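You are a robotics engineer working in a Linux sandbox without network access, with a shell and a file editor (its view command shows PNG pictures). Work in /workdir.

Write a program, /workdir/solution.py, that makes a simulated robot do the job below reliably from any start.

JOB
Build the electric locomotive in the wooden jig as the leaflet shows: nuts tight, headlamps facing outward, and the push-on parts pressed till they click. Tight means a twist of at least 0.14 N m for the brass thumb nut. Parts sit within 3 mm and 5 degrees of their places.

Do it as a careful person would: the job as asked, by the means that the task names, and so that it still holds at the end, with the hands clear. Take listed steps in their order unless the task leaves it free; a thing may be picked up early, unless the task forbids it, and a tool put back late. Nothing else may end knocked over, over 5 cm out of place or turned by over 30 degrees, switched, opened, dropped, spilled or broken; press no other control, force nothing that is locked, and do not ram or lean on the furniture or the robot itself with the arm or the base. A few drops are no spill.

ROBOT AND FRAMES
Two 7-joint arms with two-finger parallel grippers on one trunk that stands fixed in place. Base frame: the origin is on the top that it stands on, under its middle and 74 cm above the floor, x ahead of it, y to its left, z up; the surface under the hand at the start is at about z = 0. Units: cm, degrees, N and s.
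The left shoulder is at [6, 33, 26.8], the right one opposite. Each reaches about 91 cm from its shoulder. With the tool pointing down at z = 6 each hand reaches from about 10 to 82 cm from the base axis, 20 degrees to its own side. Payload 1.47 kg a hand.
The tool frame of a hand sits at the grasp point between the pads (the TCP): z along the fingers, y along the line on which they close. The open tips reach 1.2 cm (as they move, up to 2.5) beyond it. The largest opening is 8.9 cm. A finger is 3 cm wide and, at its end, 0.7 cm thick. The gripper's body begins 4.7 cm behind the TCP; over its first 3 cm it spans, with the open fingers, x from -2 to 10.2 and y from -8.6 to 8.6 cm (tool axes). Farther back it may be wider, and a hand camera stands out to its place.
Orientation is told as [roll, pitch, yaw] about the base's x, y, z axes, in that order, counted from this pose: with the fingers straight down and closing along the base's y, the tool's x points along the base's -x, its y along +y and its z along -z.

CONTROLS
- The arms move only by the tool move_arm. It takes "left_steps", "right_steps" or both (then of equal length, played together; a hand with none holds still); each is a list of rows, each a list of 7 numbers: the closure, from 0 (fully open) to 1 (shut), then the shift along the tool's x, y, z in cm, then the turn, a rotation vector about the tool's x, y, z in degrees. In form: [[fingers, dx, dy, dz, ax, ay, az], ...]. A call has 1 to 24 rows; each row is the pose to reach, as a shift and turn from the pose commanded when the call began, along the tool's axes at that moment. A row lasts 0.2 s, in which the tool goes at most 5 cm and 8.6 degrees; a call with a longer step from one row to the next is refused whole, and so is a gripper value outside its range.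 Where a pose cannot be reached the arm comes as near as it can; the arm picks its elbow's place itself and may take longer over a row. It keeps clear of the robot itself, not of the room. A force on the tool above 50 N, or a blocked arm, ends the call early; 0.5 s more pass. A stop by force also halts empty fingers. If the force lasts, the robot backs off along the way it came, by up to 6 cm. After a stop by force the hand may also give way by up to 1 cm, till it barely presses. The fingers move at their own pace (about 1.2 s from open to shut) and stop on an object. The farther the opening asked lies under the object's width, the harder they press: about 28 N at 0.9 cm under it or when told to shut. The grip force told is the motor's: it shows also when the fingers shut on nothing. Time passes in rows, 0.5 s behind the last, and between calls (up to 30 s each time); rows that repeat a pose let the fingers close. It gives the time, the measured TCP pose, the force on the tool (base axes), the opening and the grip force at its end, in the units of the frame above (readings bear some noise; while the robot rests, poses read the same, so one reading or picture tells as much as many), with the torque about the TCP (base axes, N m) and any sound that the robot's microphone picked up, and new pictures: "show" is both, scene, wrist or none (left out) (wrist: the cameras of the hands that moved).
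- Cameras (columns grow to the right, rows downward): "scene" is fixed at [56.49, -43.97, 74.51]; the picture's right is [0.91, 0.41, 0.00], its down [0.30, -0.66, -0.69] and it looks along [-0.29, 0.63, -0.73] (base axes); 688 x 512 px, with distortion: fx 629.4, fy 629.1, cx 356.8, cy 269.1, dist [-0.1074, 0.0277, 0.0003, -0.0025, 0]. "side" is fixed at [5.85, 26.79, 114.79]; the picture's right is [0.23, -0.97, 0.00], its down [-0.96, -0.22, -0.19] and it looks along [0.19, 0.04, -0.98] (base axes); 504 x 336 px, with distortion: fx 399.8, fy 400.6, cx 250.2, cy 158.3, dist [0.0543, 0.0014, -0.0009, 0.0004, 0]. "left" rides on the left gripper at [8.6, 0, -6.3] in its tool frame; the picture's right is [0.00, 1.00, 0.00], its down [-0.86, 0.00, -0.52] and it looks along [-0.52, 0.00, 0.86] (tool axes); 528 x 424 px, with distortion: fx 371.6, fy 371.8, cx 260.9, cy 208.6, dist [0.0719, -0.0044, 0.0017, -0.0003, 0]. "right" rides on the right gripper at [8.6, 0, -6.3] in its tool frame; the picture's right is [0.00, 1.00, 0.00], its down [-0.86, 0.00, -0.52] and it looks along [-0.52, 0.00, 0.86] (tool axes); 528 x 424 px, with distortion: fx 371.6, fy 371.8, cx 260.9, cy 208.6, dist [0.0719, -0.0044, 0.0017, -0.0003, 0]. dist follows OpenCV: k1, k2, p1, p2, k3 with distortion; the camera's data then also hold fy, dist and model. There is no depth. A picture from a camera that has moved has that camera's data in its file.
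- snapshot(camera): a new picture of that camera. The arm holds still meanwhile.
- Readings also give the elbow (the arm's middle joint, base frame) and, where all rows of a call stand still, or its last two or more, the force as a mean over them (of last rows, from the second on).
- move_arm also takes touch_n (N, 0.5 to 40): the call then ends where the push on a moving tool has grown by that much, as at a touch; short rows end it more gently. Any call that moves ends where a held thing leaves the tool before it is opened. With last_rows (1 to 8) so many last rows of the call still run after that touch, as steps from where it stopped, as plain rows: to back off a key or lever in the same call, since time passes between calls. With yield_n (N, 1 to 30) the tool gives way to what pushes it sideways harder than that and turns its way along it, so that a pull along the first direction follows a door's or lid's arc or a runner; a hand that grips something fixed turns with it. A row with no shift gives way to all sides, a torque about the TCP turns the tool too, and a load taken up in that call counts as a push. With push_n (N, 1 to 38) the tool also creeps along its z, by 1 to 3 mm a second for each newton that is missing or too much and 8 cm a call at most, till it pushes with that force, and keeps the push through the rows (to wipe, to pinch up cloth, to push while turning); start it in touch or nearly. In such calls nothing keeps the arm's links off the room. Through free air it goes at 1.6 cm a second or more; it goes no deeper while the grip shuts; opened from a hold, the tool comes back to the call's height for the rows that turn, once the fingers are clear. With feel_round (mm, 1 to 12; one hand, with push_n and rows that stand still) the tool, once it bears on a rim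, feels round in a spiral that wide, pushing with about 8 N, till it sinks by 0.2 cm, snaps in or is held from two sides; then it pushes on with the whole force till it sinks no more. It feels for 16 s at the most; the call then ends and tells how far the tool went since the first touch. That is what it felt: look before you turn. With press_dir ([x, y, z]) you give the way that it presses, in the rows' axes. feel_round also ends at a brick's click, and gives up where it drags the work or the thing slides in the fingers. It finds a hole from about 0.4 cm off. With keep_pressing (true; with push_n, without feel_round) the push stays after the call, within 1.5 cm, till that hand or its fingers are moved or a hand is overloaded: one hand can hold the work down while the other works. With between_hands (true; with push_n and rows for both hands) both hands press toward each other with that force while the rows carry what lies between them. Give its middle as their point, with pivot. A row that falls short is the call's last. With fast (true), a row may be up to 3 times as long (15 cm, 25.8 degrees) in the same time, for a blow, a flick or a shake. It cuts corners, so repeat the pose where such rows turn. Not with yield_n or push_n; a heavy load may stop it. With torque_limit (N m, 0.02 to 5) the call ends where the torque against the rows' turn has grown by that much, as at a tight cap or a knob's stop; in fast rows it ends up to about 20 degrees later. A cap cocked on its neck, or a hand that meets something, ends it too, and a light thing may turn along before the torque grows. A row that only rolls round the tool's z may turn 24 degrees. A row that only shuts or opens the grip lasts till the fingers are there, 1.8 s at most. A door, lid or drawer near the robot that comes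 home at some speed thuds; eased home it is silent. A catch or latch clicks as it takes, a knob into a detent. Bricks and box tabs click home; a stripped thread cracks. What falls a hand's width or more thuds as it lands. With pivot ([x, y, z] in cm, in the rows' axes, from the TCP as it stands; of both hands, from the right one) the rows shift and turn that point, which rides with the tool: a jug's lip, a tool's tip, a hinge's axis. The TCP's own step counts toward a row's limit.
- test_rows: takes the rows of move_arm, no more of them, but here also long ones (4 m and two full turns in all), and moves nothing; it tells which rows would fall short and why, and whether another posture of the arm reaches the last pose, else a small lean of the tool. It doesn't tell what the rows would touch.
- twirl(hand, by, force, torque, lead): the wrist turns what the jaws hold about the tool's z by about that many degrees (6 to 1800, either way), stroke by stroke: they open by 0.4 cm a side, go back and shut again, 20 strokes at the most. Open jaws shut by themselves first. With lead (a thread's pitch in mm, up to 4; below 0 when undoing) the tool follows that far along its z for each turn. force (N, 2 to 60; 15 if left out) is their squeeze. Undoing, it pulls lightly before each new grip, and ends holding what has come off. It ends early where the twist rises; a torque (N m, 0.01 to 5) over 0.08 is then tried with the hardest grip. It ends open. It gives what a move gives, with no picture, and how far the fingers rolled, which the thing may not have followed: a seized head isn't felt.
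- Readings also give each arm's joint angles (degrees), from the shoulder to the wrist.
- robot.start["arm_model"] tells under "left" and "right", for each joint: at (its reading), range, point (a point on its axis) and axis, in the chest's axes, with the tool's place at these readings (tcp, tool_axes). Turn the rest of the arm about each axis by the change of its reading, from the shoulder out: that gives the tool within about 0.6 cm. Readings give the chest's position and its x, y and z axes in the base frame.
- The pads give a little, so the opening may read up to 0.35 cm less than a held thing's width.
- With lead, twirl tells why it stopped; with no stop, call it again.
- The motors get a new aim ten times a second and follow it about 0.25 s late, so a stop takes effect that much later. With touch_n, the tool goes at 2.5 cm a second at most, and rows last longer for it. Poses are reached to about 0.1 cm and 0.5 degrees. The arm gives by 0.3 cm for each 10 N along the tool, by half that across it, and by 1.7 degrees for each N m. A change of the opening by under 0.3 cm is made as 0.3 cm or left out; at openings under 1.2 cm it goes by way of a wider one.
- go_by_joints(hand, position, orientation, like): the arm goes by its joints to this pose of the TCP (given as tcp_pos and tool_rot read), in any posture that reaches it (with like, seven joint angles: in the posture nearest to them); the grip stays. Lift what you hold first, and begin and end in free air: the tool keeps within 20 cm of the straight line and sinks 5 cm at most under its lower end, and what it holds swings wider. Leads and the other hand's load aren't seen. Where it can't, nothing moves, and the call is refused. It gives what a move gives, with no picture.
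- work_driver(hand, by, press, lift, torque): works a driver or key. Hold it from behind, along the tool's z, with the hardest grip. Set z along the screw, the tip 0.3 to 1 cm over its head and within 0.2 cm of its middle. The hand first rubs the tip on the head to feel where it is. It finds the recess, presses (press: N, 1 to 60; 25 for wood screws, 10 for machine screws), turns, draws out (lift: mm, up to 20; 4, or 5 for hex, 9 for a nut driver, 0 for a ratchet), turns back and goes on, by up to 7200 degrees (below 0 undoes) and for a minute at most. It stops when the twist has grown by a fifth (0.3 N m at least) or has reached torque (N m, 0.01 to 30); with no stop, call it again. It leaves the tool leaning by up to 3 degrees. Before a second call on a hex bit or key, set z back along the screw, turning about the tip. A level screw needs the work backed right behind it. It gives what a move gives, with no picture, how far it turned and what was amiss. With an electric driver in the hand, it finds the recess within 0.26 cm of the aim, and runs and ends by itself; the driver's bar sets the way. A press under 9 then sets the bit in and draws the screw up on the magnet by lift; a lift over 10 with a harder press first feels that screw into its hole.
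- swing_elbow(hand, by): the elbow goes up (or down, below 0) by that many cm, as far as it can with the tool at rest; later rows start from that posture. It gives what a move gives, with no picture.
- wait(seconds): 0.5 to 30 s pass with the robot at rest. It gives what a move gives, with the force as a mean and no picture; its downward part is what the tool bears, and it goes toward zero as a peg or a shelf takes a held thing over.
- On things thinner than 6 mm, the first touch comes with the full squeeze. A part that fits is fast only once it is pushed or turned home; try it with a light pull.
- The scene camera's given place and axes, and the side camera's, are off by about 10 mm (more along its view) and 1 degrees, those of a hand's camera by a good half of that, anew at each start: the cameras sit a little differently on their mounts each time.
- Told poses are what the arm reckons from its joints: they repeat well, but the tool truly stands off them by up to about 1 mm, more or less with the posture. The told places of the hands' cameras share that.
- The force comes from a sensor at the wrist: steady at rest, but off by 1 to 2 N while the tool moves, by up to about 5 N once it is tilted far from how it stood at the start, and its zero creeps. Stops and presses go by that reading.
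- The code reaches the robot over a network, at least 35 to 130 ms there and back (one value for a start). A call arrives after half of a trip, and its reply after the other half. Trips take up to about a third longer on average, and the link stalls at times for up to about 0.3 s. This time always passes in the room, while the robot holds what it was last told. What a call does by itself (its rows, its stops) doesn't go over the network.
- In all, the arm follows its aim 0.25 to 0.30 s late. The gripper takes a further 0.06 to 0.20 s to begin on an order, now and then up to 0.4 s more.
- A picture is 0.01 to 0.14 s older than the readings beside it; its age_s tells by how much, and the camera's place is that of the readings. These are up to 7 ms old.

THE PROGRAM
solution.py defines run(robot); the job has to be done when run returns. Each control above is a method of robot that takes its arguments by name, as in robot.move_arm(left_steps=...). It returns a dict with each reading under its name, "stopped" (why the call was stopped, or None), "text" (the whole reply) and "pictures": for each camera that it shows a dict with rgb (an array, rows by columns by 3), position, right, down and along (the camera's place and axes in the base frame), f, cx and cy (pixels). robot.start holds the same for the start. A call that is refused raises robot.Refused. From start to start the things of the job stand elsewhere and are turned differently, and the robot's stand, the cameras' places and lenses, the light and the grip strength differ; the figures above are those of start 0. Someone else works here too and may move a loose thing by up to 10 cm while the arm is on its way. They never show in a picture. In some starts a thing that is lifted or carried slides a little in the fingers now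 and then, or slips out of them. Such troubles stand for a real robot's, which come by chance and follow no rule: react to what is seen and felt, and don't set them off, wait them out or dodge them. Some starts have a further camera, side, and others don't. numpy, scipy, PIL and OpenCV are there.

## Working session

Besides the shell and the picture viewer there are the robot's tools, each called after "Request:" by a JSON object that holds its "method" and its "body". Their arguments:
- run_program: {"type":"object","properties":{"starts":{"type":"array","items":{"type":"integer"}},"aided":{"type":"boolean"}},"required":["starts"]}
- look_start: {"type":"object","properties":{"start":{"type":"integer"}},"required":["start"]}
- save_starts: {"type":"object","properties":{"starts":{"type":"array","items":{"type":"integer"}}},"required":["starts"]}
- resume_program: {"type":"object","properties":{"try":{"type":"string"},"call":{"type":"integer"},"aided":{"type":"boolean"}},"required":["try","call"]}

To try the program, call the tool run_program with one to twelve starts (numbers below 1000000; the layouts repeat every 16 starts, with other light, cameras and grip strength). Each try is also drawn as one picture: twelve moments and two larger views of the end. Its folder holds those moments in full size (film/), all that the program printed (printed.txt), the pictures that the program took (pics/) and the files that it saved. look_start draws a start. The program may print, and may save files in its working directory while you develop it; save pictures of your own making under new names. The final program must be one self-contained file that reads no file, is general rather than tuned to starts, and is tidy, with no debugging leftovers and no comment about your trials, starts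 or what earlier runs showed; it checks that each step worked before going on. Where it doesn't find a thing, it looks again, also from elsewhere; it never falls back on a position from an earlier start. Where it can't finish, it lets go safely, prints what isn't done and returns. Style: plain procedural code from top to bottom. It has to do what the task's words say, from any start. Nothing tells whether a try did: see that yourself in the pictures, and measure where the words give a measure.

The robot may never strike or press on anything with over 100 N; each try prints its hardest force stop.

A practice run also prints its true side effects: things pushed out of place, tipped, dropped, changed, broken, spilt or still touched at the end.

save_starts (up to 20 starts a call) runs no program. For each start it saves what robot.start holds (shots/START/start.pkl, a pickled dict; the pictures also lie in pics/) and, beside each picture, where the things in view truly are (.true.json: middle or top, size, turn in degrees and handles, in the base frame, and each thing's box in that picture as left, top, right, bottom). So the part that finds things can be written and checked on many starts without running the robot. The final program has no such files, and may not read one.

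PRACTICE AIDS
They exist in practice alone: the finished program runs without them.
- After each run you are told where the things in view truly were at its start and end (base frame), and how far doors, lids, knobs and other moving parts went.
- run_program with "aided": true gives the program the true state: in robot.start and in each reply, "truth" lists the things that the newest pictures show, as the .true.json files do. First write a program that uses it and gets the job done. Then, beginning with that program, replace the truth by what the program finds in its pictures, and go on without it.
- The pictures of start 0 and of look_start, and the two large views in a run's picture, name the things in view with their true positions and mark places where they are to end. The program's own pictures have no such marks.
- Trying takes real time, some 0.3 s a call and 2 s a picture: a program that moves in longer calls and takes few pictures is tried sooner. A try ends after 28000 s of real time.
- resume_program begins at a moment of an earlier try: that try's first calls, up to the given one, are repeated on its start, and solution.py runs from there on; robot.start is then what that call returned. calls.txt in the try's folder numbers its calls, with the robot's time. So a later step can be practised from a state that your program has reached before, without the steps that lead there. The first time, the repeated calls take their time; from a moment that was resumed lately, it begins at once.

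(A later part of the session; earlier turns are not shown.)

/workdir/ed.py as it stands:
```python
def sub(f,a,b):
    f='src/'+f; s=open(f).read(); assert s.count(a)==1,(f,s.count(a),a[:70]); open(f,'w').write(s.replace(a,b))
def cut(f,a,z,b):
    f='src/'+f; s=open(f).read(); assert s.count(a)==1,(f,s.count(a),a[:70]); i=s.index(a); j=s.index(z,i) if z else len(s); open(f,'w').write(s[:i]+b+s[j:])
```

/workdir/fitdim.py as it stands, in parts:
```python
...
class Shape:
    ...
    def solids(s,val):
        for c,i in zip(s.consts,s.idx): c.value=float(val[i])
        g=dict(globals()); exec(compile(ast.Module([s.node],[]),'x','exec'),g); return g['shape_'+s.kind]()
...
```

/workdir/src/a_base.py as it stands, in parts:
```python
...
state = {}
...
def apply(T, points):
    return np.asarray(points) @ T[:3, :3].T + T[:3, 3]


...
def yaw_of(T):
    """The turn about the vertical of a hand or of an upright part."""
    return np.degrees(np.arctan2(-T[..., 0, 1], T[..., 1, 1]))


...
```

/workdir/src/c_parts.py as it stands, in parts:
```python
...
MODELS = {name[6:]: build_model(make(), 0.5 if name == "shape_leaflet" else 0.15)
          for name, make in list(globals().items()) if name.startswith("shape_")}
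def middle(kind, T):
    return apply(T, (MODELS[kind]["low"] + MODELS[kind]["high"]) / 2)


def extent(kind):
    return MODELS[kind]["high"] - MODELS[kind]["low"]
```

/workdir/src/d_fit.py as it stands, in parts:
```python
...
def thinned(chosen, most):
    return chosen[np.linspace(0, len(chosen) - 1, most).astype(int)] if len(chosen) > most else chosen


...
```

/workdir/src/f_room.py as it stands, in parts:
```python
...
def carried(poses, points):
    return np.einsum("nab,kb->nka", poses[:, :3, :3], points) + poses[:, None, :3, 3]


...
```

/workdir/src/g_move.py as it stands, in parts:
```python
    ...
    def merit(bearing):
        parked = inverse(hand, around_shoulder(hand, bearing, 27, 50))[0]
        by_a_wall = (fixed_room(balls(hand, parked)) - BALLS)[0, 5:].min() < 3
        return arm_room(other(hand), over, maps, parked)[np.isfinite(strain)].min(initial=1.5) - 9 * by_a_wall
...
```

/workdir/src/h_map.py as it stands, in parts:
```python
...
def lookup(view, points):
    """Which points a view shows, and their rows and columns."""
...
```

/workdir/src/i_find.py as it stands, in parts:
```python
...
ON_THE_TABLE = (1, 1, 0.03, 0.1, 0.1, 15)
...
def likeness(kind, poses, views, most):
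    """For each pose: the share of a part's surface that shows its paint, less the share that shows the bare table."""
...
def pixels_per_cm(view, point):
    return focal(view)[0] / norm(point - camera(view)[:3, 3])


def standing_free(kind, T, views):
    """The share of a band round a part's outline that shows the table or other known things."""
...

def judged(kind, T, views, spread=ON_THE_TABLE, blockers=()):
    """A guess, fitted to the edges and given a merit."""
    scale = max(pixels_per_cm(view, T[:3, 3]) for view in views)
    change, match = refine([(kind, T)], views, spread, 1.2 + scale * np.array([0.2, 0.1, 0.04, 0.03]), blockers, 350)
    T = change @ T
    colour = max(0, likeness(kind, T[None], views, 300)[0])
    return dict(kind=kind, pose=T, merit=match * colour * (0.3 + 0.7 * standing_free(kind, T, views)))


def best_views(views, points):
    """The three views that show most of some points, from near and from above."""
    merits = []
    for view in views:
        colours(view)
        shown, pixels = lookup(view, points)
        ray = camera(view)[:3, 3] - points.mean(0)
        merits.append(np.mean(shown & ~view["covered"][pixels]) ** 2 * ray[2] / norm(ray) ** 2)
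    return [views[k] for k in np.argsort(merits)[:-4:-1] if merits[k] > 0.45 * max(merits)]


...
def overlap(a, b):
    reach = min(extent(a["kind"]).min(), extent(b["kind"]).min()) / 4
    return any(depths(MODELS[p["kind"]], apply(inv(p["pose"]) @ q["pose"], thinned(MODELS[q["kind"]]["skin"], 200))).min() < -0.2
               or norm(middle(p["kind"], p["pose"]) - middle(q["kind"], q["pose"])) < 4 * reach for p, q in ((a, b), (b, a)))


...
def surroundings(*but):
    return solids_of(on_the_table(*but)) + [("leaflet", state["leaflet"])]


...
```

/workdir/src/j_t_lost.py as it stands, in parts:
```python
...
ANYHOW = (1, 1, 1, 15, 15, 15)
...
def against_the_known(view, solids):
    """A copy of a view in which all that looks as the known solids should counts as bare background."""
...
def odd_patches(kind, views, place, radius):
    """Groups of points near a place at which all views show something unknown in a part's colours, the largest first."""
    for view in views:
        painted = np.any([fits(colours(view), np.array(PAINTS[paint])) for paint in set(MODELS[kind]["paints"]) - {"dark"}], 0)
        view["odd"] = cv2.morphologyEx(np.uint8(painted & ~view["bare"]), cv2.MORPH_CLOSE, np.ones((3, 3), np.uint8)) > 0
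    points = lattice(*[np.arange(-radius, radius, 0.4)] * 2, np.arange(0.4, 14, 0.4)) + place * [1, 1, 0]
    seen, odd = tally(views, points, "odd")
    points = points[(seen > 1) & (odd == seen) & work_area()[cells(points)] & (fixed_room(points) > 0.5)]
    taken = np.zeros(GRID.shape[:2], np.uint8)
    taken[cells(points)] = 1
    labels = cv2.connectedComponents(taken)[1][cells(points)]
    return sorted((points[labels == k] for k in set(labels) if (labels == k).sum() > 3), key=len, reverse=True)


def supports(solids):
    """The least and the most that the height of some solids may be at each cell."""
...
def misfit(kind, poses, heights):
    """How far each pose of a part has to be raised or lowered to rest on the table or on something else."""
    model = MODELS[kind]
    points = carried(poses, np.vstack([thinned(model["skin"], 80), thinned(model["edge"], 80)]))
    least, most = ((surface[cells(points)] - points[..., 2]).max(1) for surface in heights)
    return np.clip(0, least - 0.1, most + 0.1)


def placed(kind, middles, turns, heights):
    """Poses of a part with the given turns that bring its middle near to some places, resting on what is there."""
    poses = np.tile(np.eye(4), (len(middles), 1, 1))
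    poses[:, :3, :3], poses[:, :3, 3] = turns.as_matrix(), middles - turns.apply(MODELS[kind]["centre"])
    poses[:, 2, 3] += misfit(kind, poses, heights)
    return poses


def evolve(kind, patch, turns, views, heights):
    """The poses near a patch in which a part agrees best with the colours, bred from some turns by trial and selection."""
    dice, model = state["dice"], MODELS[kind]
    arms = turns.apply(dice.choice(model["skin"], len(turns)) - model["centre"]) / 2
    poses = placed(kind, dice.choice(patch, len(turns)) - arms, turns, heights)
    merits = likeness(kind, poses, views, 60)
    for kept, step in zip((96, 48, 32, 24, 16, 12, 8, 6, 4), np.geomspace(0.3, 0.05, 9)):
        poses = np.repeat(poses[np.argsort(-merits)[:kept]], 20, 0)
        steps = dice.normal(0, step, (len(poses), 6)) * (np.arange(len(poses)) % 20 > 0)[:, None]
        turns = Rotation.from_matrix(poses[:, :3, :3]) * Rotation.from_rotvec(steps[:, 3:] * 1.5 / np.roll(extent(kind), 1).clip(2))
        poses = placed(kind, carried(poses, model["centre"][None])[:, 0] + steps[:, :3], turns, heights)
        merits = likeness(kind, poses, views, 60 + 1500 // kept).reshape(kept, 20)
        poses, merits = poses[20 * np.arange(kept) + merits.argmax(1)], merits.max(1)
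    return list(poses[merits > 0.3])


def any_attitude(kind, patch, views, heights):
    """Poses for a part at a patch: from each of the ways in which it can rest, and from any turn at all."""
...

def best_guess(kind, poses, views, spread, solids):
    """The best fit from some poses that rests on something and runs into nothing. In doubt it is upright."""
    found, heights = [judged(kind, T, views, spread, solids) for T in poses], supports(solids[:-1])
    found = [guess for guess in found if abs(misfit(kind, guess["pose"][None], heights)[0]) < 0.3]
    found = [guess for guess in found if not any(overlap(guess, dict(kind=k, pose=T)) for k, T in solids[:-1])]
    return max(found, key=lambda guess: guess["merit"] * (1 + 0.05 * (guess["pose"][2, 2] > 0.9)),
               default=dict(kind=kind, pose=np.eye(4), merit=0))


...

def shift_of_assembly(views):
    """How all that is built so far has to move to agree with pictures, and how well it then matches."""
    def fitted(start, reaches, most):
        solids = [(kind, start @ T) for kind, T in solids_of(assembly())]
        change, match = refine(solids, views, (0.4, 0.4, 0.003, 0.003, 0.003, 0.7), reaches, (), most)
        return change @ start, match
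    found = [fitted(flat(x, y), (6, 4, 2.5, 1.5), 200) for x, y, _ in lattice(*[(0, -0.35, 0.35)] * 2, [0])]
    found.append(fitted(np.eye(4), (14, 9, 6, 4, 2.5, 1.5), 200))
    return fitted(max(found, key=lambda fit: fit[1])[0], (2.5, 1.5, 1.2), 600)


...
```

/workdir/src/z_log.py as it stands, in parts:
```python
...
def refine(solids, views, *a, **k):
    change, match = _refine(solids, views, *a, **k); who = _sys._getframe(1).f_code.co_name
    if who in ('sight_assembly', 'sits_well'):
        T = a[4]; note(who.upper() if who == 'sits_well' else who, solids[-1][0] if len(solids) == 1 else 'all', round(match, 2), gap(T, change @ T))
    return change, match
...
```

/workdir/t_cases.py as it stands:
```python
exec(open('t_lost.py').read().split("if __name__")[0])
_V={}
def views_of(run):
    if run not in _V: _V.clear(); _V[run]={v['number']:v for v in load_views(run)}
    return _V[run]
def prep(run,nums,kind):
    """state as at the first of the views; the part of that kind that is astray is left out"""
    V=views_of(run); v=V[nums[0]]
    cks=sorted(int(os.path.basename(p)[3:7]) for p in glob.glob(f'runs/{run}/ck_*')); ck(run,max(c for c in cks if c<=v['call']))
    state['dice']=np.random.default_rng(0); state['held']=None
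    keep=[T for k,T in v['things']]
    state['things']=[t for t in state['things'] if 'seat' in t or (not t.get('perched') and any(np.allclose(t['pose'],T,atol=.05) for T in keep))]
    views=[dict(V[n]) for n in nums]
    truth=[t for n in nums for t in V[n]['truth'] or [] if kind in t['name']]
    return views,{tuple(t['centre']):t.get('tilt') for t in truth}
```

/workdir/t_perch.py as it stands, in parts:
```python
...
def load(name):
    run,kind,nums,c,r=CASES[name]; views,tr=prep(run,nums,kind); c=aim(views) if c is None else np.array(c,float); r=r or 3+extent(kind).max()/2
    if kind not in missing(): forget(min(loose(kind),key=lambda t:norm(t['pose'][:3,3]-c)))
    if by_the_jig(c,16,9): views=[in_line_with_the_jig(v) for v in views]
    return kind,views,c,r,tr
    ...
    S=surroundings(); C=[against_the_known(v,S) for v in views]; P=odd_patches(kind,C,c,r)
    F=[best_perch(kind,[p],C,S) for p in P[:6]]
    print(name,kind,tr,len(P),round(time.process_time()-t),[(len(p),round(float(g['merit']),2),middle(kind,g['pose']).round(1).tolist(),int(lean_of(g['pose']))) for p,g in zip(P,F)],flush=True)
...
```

```bash
cd /workdir; cat > e1.py <<'E'
from ed import *
sub('j_t_lost.py','labels = cv2.connectedComponents(taken)[1]','labels = cv2.connectedComponents(cv2.dilate(taken, np.ones((2, 2), np.uint8)))[1]')
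E
python e1.py; python t_perch.py v/a.png A B B2 E E2 > a.txt & python t_perch.py v/b.png C C2 C3 D D2 F; wait; cat a.txt; python -c "
import cv2,numpy as np
cv2.imwrite('v/a.png',np.vstack([cv2.imread('v/a.png'),cv2.imread('v/b.png')[:440]]))"
```

```text
C lamp {} 4 20 [(67, 0.0, [-0.1, 0.0, 1.0], 0), (22, 0.15, [31.9, 5.5, 9.9], 13), (8, 0.0, [-0.1, 0.0, 1.0], 0), (6, 0.0, [-0.1, 0.0, 1.0], 0)]
C2 lamp {} 6 28 [(83, 0.0, [-0.1, 0.0, 1.0], 0), (37, 0.0, [-0.1, 0.0, 1.0], 0), (29, 0.14, [32.0, 5.7, 10.0], 1), (7, 0.0, [-0.1, 0.0, 1.0], 0), (4, 0.0, [-0.1, 0.0, 1.0], 0), (4, 0.0, [-0.1, 0.0, 1.0], 0)]
C3 lamp {} 3 14 [(121, 0.0, [-0.1, 0.0, 1.0], 0), (23, 0.14, [32.0, 5.8, 9.9], 14), (7, 0.0, [-0.1, 0.0, 1.0], 0)]
D nut {(38.6, 31.2, 1.6): 180, (24.2, 36.9, 0.6): 0} 1 6 [(102, 0.53, [38.7, 31.1, 1.7], 4)]
D2 nut {(38.6, 31.2, 1.6): 180, (24.2, 36.9, 0.6): 0} 1 4 [(90, 0.38, [38.8, 31.2, 1.5], 13)]
F speaker {(26.7, -0.5, 1.3): 133} 19 20 [(260, 0.06, [8.7, 1.5, 5.8], 97), (211, 0.37, [26.6, -0.5, 1.1], 104), (188, 0.08, [45.4, -10.5, 1.0], 73), (176, 0.25, [45.2, 8.9, 0.7], 51), (131, 0.11, [44.7, -0.5, 0.9], 128), (38, 0.08, [20.0, 1.5, 6.0], 114)]
A lamp {} 6 29 [(582, 0.09, [35.0, 47.4, 6.4], 135), (50, 0.3, [32.7, 57.1, 9.5], 87), (6, 0.0, [-0.1, 0.0, 1.0], 0), (5, 0.0, [-0.1, 0.0, 1.0], 0), (4, 0.17, [32.6, 57.0, 9.9], 137), (4, 0.1, [35.1, 47.5, 6.5], 29)]
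B wheelset {(25.2, 64.0, 1.4): 11, (35.8, 54.9, 2.0): 28} 21 17 [(644, 0.34, [35.9, 54.8, 1.9], 23), (61, 0.05, [38.6, 55.1, 1.7], 138), (34, 0.0, [0.0, 0.0, 1.4], 0), (30, 0.0, [0.0, 0.0, 1.4], 0), (24, 0.0, [0.0, 0.0, 1.4], 0), (23, 0.0, [0.0, 0.0, 1.4], 0)]
B2 wheelset {(25.2, 64.0, 1.4): 11, (35.8, 54.9, 2.0): 28} 2 7 [(1045, 0.28, [36.0, 54.8, 1.9], 23), (197, 0.0, [0.0, 0.0, 1.4], 0)]
E disc {(31.8, 41.5, 0.7): 0, (51.0, -9.6, 1.7): 48} 15 19 [(351, 0.12, [51.0, -9.7, 1.7], 32), (130, 0.12, [34.2, 7.0, 7.2], 92), (118, 0.39, [54.9, -16.8, 1.7], 76), (63, 0.12, [55.4, -16.1, 1.0], 19), (38, 0.06, [53.4, 5.2, 1.5], 105), (36, 0.12, [52.8, -0.9, 1.4], 101)]
E2 disc {(31.8, 41.5, 0.7): 0, (51.0, -9.6, 1.7): 48} 2 7 [(169, 0.18, [51.9, -10.2, 1.9], 74), (168, 0.18, [51.9, -10.2, 1.9], 73)]
```

View /workdir/v/a.png

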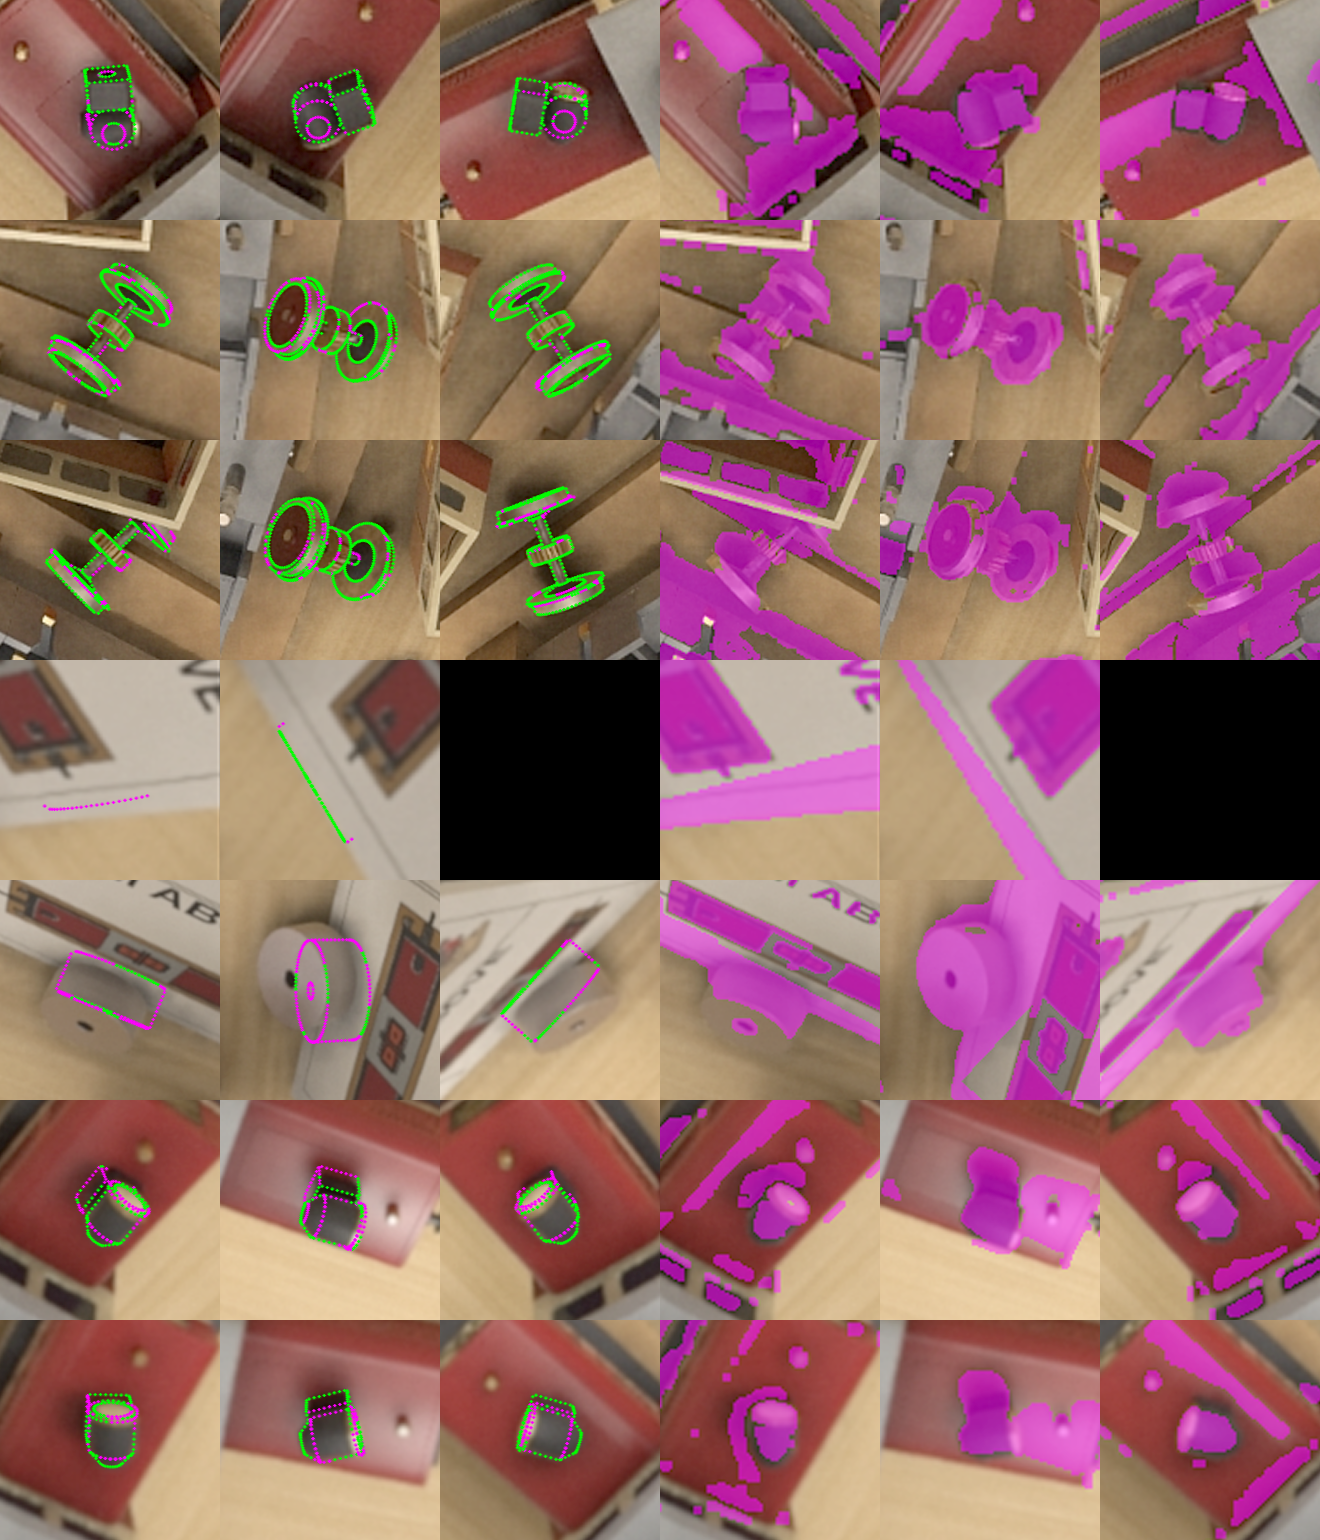

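```bash
cd /workdir; cat > t.py <<'E'
exec(open('t_perch.py').read().split("if __name__")[0])
name=sys.argv[1]; k=int(sys.argv[2])
kind,views,c,r,tr=load(name); S=surroundings(); C=[against_the_known(v,S) for v in views]; P=odd_patches(kind,C,c,r); H=supports(S[:-1])
G=[]
for T in any_attitude(kind,P[k],C,H):
    scale=max(pixels_per_cm(v,T[:3,3]) for v in C)
    ch,m=refine([(kind,T)],C,ANYHOW,1.2+scale*np.array([.2,.1,.04,.03]),S,350); U=ch@T
    G.append(dict(kind=kind,pose=U,merit=m))
    print(T[2,:3].round(1),round(yaw_of(T)),'col %.2f'%likeness(kind,T[None],C,300)[0],'->',U[2,:3].round(1),middle(kind,U).round(1),'match %.2f col %.2f free %.2f mis %.2f'%(m,likeness(kind,U[None],C,300)[0],standing_free(kind,U,C),misfit(kind,U[None],H)[0]))
E
python t.py A 1 | awk 'NR%2==1' > a.txt & python t.py E2 0 | awk 'NR%2==1'; wait; cat a.txt
```

```text
[ 0.  -0.2  1. ] -114 col 0.76 -> [-0.  -0.2  1. ] [ 52.4 -10.    1. ] match 0.13 col 0.76 free 0.46 mis 0.00
[ 0.1 -0.1  1. ] -131 col 0.75 -> [ 0.1 -0.4  0.9] [52.4 -9.9  0.9] match 0.14 col 0.75 free 0.46 mis 0.31
[-1.   0.1 -0.2] -8 col 0.93 -> [-0.9  0.1 -0.3] [51.8 -9.9  1.6] match 0.30 col 0.90 free 0.43 mis 0.14
[-0.9  0.4 -0.2] -16 col 0.88 -> [-0.9  0.4 -0.2] [51.9 -9.9  1.7] match 0.24 col 0.88 free 0.45 mis 0.05
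[0.2 0.9 0.4] -90 col 0.84 -> [0.1 0.9 0.3] [52.1 -9.8  1.9] match 0.24 col 0.83 free 0.42 mis 0.00
[-0.9 -0.4 -0.3] 7 col 0.91 -> [-0.9 -0.4 -0.3] [ 51.9 -10.1   1.9] match 0.31 col 0.86 free 0.44 mis 0.00
[0.1 0.1 1. ] -129 col 0.80 -> [ 0.1 -0.2  1. ] [32.5 57.   9.5] match 0.47 col 0.78 free 0.59 mis 0.31
[0.2 0.  1. ] -133 col 0.78 -> [ 0.1 -0.1  1. ] [32.5 57.   9.5] match 0.52 col 0.78 free 0.60 mis 0.31
[-0.2  0.5 -0.8] -158 col 0.72 -> [-0.2  0.5 -0.8] [32.7 57.   9.6] match 0.35 col 0.73 free 0.66 mis 0.13
[-0.3  1.   0. ] -115 col 0.64 -> [-0.  1.  0.] [32.6 57.2  9.5] match 0.71 col 0.49 free 0.70 mis 0.00
[-0.3 -0.4  0.9] 2 col 0.75 -> [-0.4 -0.3  0.9] [32.6 57.1  9.7] match 0.37 col 0.71 free 0.69 mis 0.28
[-0.1 -0.9 -0.4] 121 col 0.59 -> [-0.1 -1.  -0.3] [32.7 57.2  9.5] match 0.43 col 0.58 free 0.68 mis 0.06
[-1.  -0.1 -0. ] -114 col 0.63 -> [-1.  0.  0.] [32.7 57.1  9.6] match 0.63 col 0.60 free 0.69 mis 0.00
[-1. -0.  0.] -116 col 0.62 -> [-1.  0.  0.] [32.7 57.1  9.6] match 0.63 col 0.61 free 0.69 mis 0.00
[0.1 0.2 1. ] -136 col 0.75 -> [0.1 0.1 1. ] [32.6 57.   9.8] match 0.48 col 0.79 free 0.63 mis 0.00
[ 0.2 -0.1  1. ] -138 col 0.75 -> [ 0.1 -0.1  1. ] [32.5 57.   9.5] match 0.47 col 0.77 free 0.60 mis 0.24
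[-0.3  0.3 -0.9] -175 col 0.74 -> [-0.4  0.3 -0.9] [32.6 57.1  9.7] match 0.40 col 0.66 free 0.70 mis 0.15
[-0.2  0.4 -0.9] -164 col 0.74 -> [-0.3  0.3 -0.9] [32.7 57.1  9.6] match 0.36 col 0.73 free 0.71 mis 0.23
```

```bash
cd /workdir; cat > e1.py <<'E'
from ed import *
cut('i_find.py','def judged(kind, T, views, spread=ON_THE_TABLE, blockers=()):','def best_views','''def fitted(kind, T, views, spread, blockers=()):
    """A rough pose fitted to the edges, how well they match and how well the colours agree."""
    scale = max(pixels_per_cm(view, T[:3, 3]) for view in views)
    change, match = refine([(kind, T)], views, spread, 1.2 + scale * np.array([0.2, 0.1, 0.04, 0.03]), blockers, 350)
    return change @ T, match, max(0, likeness(kind, (change @ T)[None], views, 300)[0])


def judged(kind, T, views):
    """A guess at a part on the table, fitted and given a merit."""
    T, match, colour = fitted(kind, T, views, ON_THE_TABLE)
    return dict(kind=kind, pose=T, merit=match * colour * (0.3 + 0.7 * standing_free(kind, T, views)))


''')
cut('j_t_lost.py','def best_guess(kind, poses, views, spread, solids):','def shift_of_assembly(views):','''def weighed(kind, T, views, spread, solids, heights):
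    """A guess at a part among known things. It has no merit unless it is in sight, rests on something and runs into nothing."""
    T, match, colour = fitted(kind, T, views, spread, solids)
    points = apply(T, thinned(MODELS[kind]["skin"], 60))
    shown = np.mean([lookup(view, points)[0] for view in views])
    guess = dict(kind=kind, pose=T, merit=match * np.sqrt(min(1, colour / 0.5)) * min(1, shown / 0.6))
    if abs(misfit(kind, T[None], heights)[0]) > 0.3 or any(overlap(guess, dict(kind=k, pose=P)) for k, P in solids[:-1]):
        guess["merit"] = 0
    return guess


def best_of(guesses):
    """The guess with most merit; in doubt an upright one."""
    return max(guesses, key=lambda guess: guess["merit"] * (1 + 0.03 * (guess["pose"][2, 2] > 0.9)),
               default=dict(pose=np.eye(4), merit=0))


def best_perch(kind, patch, views, solids, heights):
    """The likeliest way for a part to lie at a patch: found by its colours, then improved by trial against its edges."""
    guess = best_of(weighed(kind, T, views, ANYHOW, solids, heights) for T in any_attitude(kind, patch, views, heights))
    for step in np.geomspace(0.6, 0.2, 60) if guess["merit"] > 0.15 else []:
        T = jolted(kind, guess["pose"][None], state["dice"].normal(0, step, (1, 6)), heights)[0]
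        guess = best_of([guess, weighed(kind, T, views, ANYHOW, solids, heights)])
    return guess


''')
sub('j_t_lost.py','''        steps = dice.normal(0, step, (len(poses), 6)) * (np.arange(len(poses)) % 20 > 0)[:, None]
        turns = Rotation.from_matrix(poses[:, :3, :3]) * Rotation.from_rotvec(steps[:, 3:] * 1.5 / np.roll(extent(kind), 1).clip(2))
        poses = placed(kind, carried(poses, model["centre"][None])[:, 0] + steps[:, :3], turns, heights)
''','''        poses = jolted(kind, poses, dice.normal(0, step, (len(poses), 6)) * (np.arange(len(poses)) % 20 > 0)[:, None], heights)
''')
sub('j_t_lost.py','def evolve(kind','''def jolted(kind, poses, steps, heights):
    turns = Rotation.from_matrix(poses[:, :3, :3]) * Rotation.from_rotvec(steps[:, 3:] * 1.5 / np.roll(extent(kind), 1).clip(2))
    return placed(kind, carried(poses, MODELS[kind]["centre"][None])[:, 0] + steps[:, :3], turns, heights)


def evolve(kind''')
sub('j_t_lost.py','''    def fitted(start, reaches, most):''','''    def fit_from(start, reaches, most):''')
sub('j_t_lost.py','found = [fitted(flat','found = [fit_from(flat')
sub('j_t_lost.py','found.append(fitted(np.eye','found.append(fit_from(np.eye')
sub('j_t_lost.py','return fitted(max','return fit_from(max')
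sub('../t_perch.py','F=[best_perch(kind,[p],C,S) for p in P[:6]]','H=supports(S[:-1]); F=[best_perch(kind,p,C,S,H) for p in P[:6]]')
E
python e1.py; python t_perch.py v/a.png A B B2 E E2 > a.txt & python t_perch.py v/b.png C C2 C3 D D2 F; wait; cat a.txt; python -c "
import cv2,numpy as np
a=np.vstack([cv2.imread('v/a.png'),cv2.imread('v/b.png')])[:,:660]; a=np.vstack([a,a[:220]*0]); cv2.imwrite('v/a.png',np.hstack([a[:1320],a[1320:]]))"
```

```text
C lamp {} 4 22 [(67, 0.0, [-0.1, 0.0, 1.0], 0), (22, 0.52, [31.9, 5.4, 9.9], 0), (8, 0.0, [-0.1, 0.0, 1.0], 0), (6, 0.0, [-0.1, 0.0, 1.0], 0)]
C2 lamp {} 6 32 [(83, 0.0, [-0.1, 0.0, 1.0], 0), (37, 0.0, [-0.1, 0.0, 1.0], 0), (29, 0.41, [32.0, 5.7, 10.0], 2), (7, 0.0, [-0.1, 0.0, 1.0], 0), (4, 0.0, [-0.1, 0.0, 1.0], 0), (4, 0.0, [-0.1, 0.0, 1.0], 0)]
C3 lamp {} 3 16 [(121, 0.0, [-0.1, 0.0, 1.0], 0), (23, 0.44, [32.1, 5.8, 9.9], 21), (7, 0.0, [-0.1, 0.0, 1.0], 0)]
D nut {(38.6, 31.2, 1.6): 180, (24.2, 36.9, 0.6): 0} 1 7 [(102, 0.77, [38.8, 31.1, 1.7], 3)]
D2 nut {(38.6, 31.2, 1.6): 180, (24.2, 36.9, 0.6): 0} 1 6 [(90, 0.66, [38.8, 31.2, 1.5], 0)]
F speaker {(26.7, -0.5, 1.3): 133} 19 31 [(260, 0.13, [8.7, 1.5, 5.8], 97), (211, 0.73, [26.7, -0.5, 1.2], 134), (188, 0.29, [45.6, -9.8, 1.3], 62), (176, 0.63, [45.1, 7.2, 0.8], 52), (131, 0.34, [44.6, -1.4, 1.1], 128), (38, 0.22, [20.1, 1.7, 6.2], 96)]
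A lamp {} 6 40 [(582, 0.27, [34.9, 47.2, 6.5], 139), (50, 0.65, [32.7, 57.1, 9.6], 88), (6, 0.23, [32.5, 62.0, 6.9], 147), (5, 0.0, [-0.1, 0.0, 1.0], 0), (4, 0.56, [32.8, 57.3, 9.7], 84), (4, 0.23, [35.2, 47.7, 6.7], 21)]
B wheelset {(25.2, 64.0, 1.4): 11, (35.8, 54.9, 2.0): 28} 21 18 [(644, 0.7, [35.9, 54.8, 1.9], 22), (61, 0.0, [0.0, 0.0, 1.4], 0), (34, 0.0, [0.0, 0.0, 1.4], 0), (30, 0.0, [0.0, 0.0, 1.4], 0), (24, 0.0, [0.0, 0.0, 1.4], 0), (23, 0.0, [0.0, 0.0, 1.4], 0)]
B2 wheelset {(25.2, 64.0, 1.4): 11, (35.8, 54.9, 2.0): 28} 2 9 [(1045, 0.75, [36.0, 54.8, 1.9], 24), (197, 0.0, [0.0, 0.0, 1.4], 0)]
E disc {(31.8, 41.5, 0.7): 0, (51.0, -9.6, 1.7): 48} 15 27 [(351, 0.39, [50.9, -9.6, 1.8], 133), (130, 0.3, [34.2, 7.0, 7.2], 92), (118, 0.4, [50.9, -9.5, 1.9], 46), (63, 0.1, [56.4, -16.7, 1.4], 26), (38, 0.23, [53.3, 5.7, 1.5], 101), (36, 0.29, [52.8, -2.0, 1.5], 106)]
E2 disc {(31.8, 41.5, 0.7): 0, (51.0, -9.6, 1.7): 48} 2 10 [(169, 0.37, [51.9, -10.3, 1.9], 73), (168, 0.38, [52.5, -10.4, 1.9], 98)]
```

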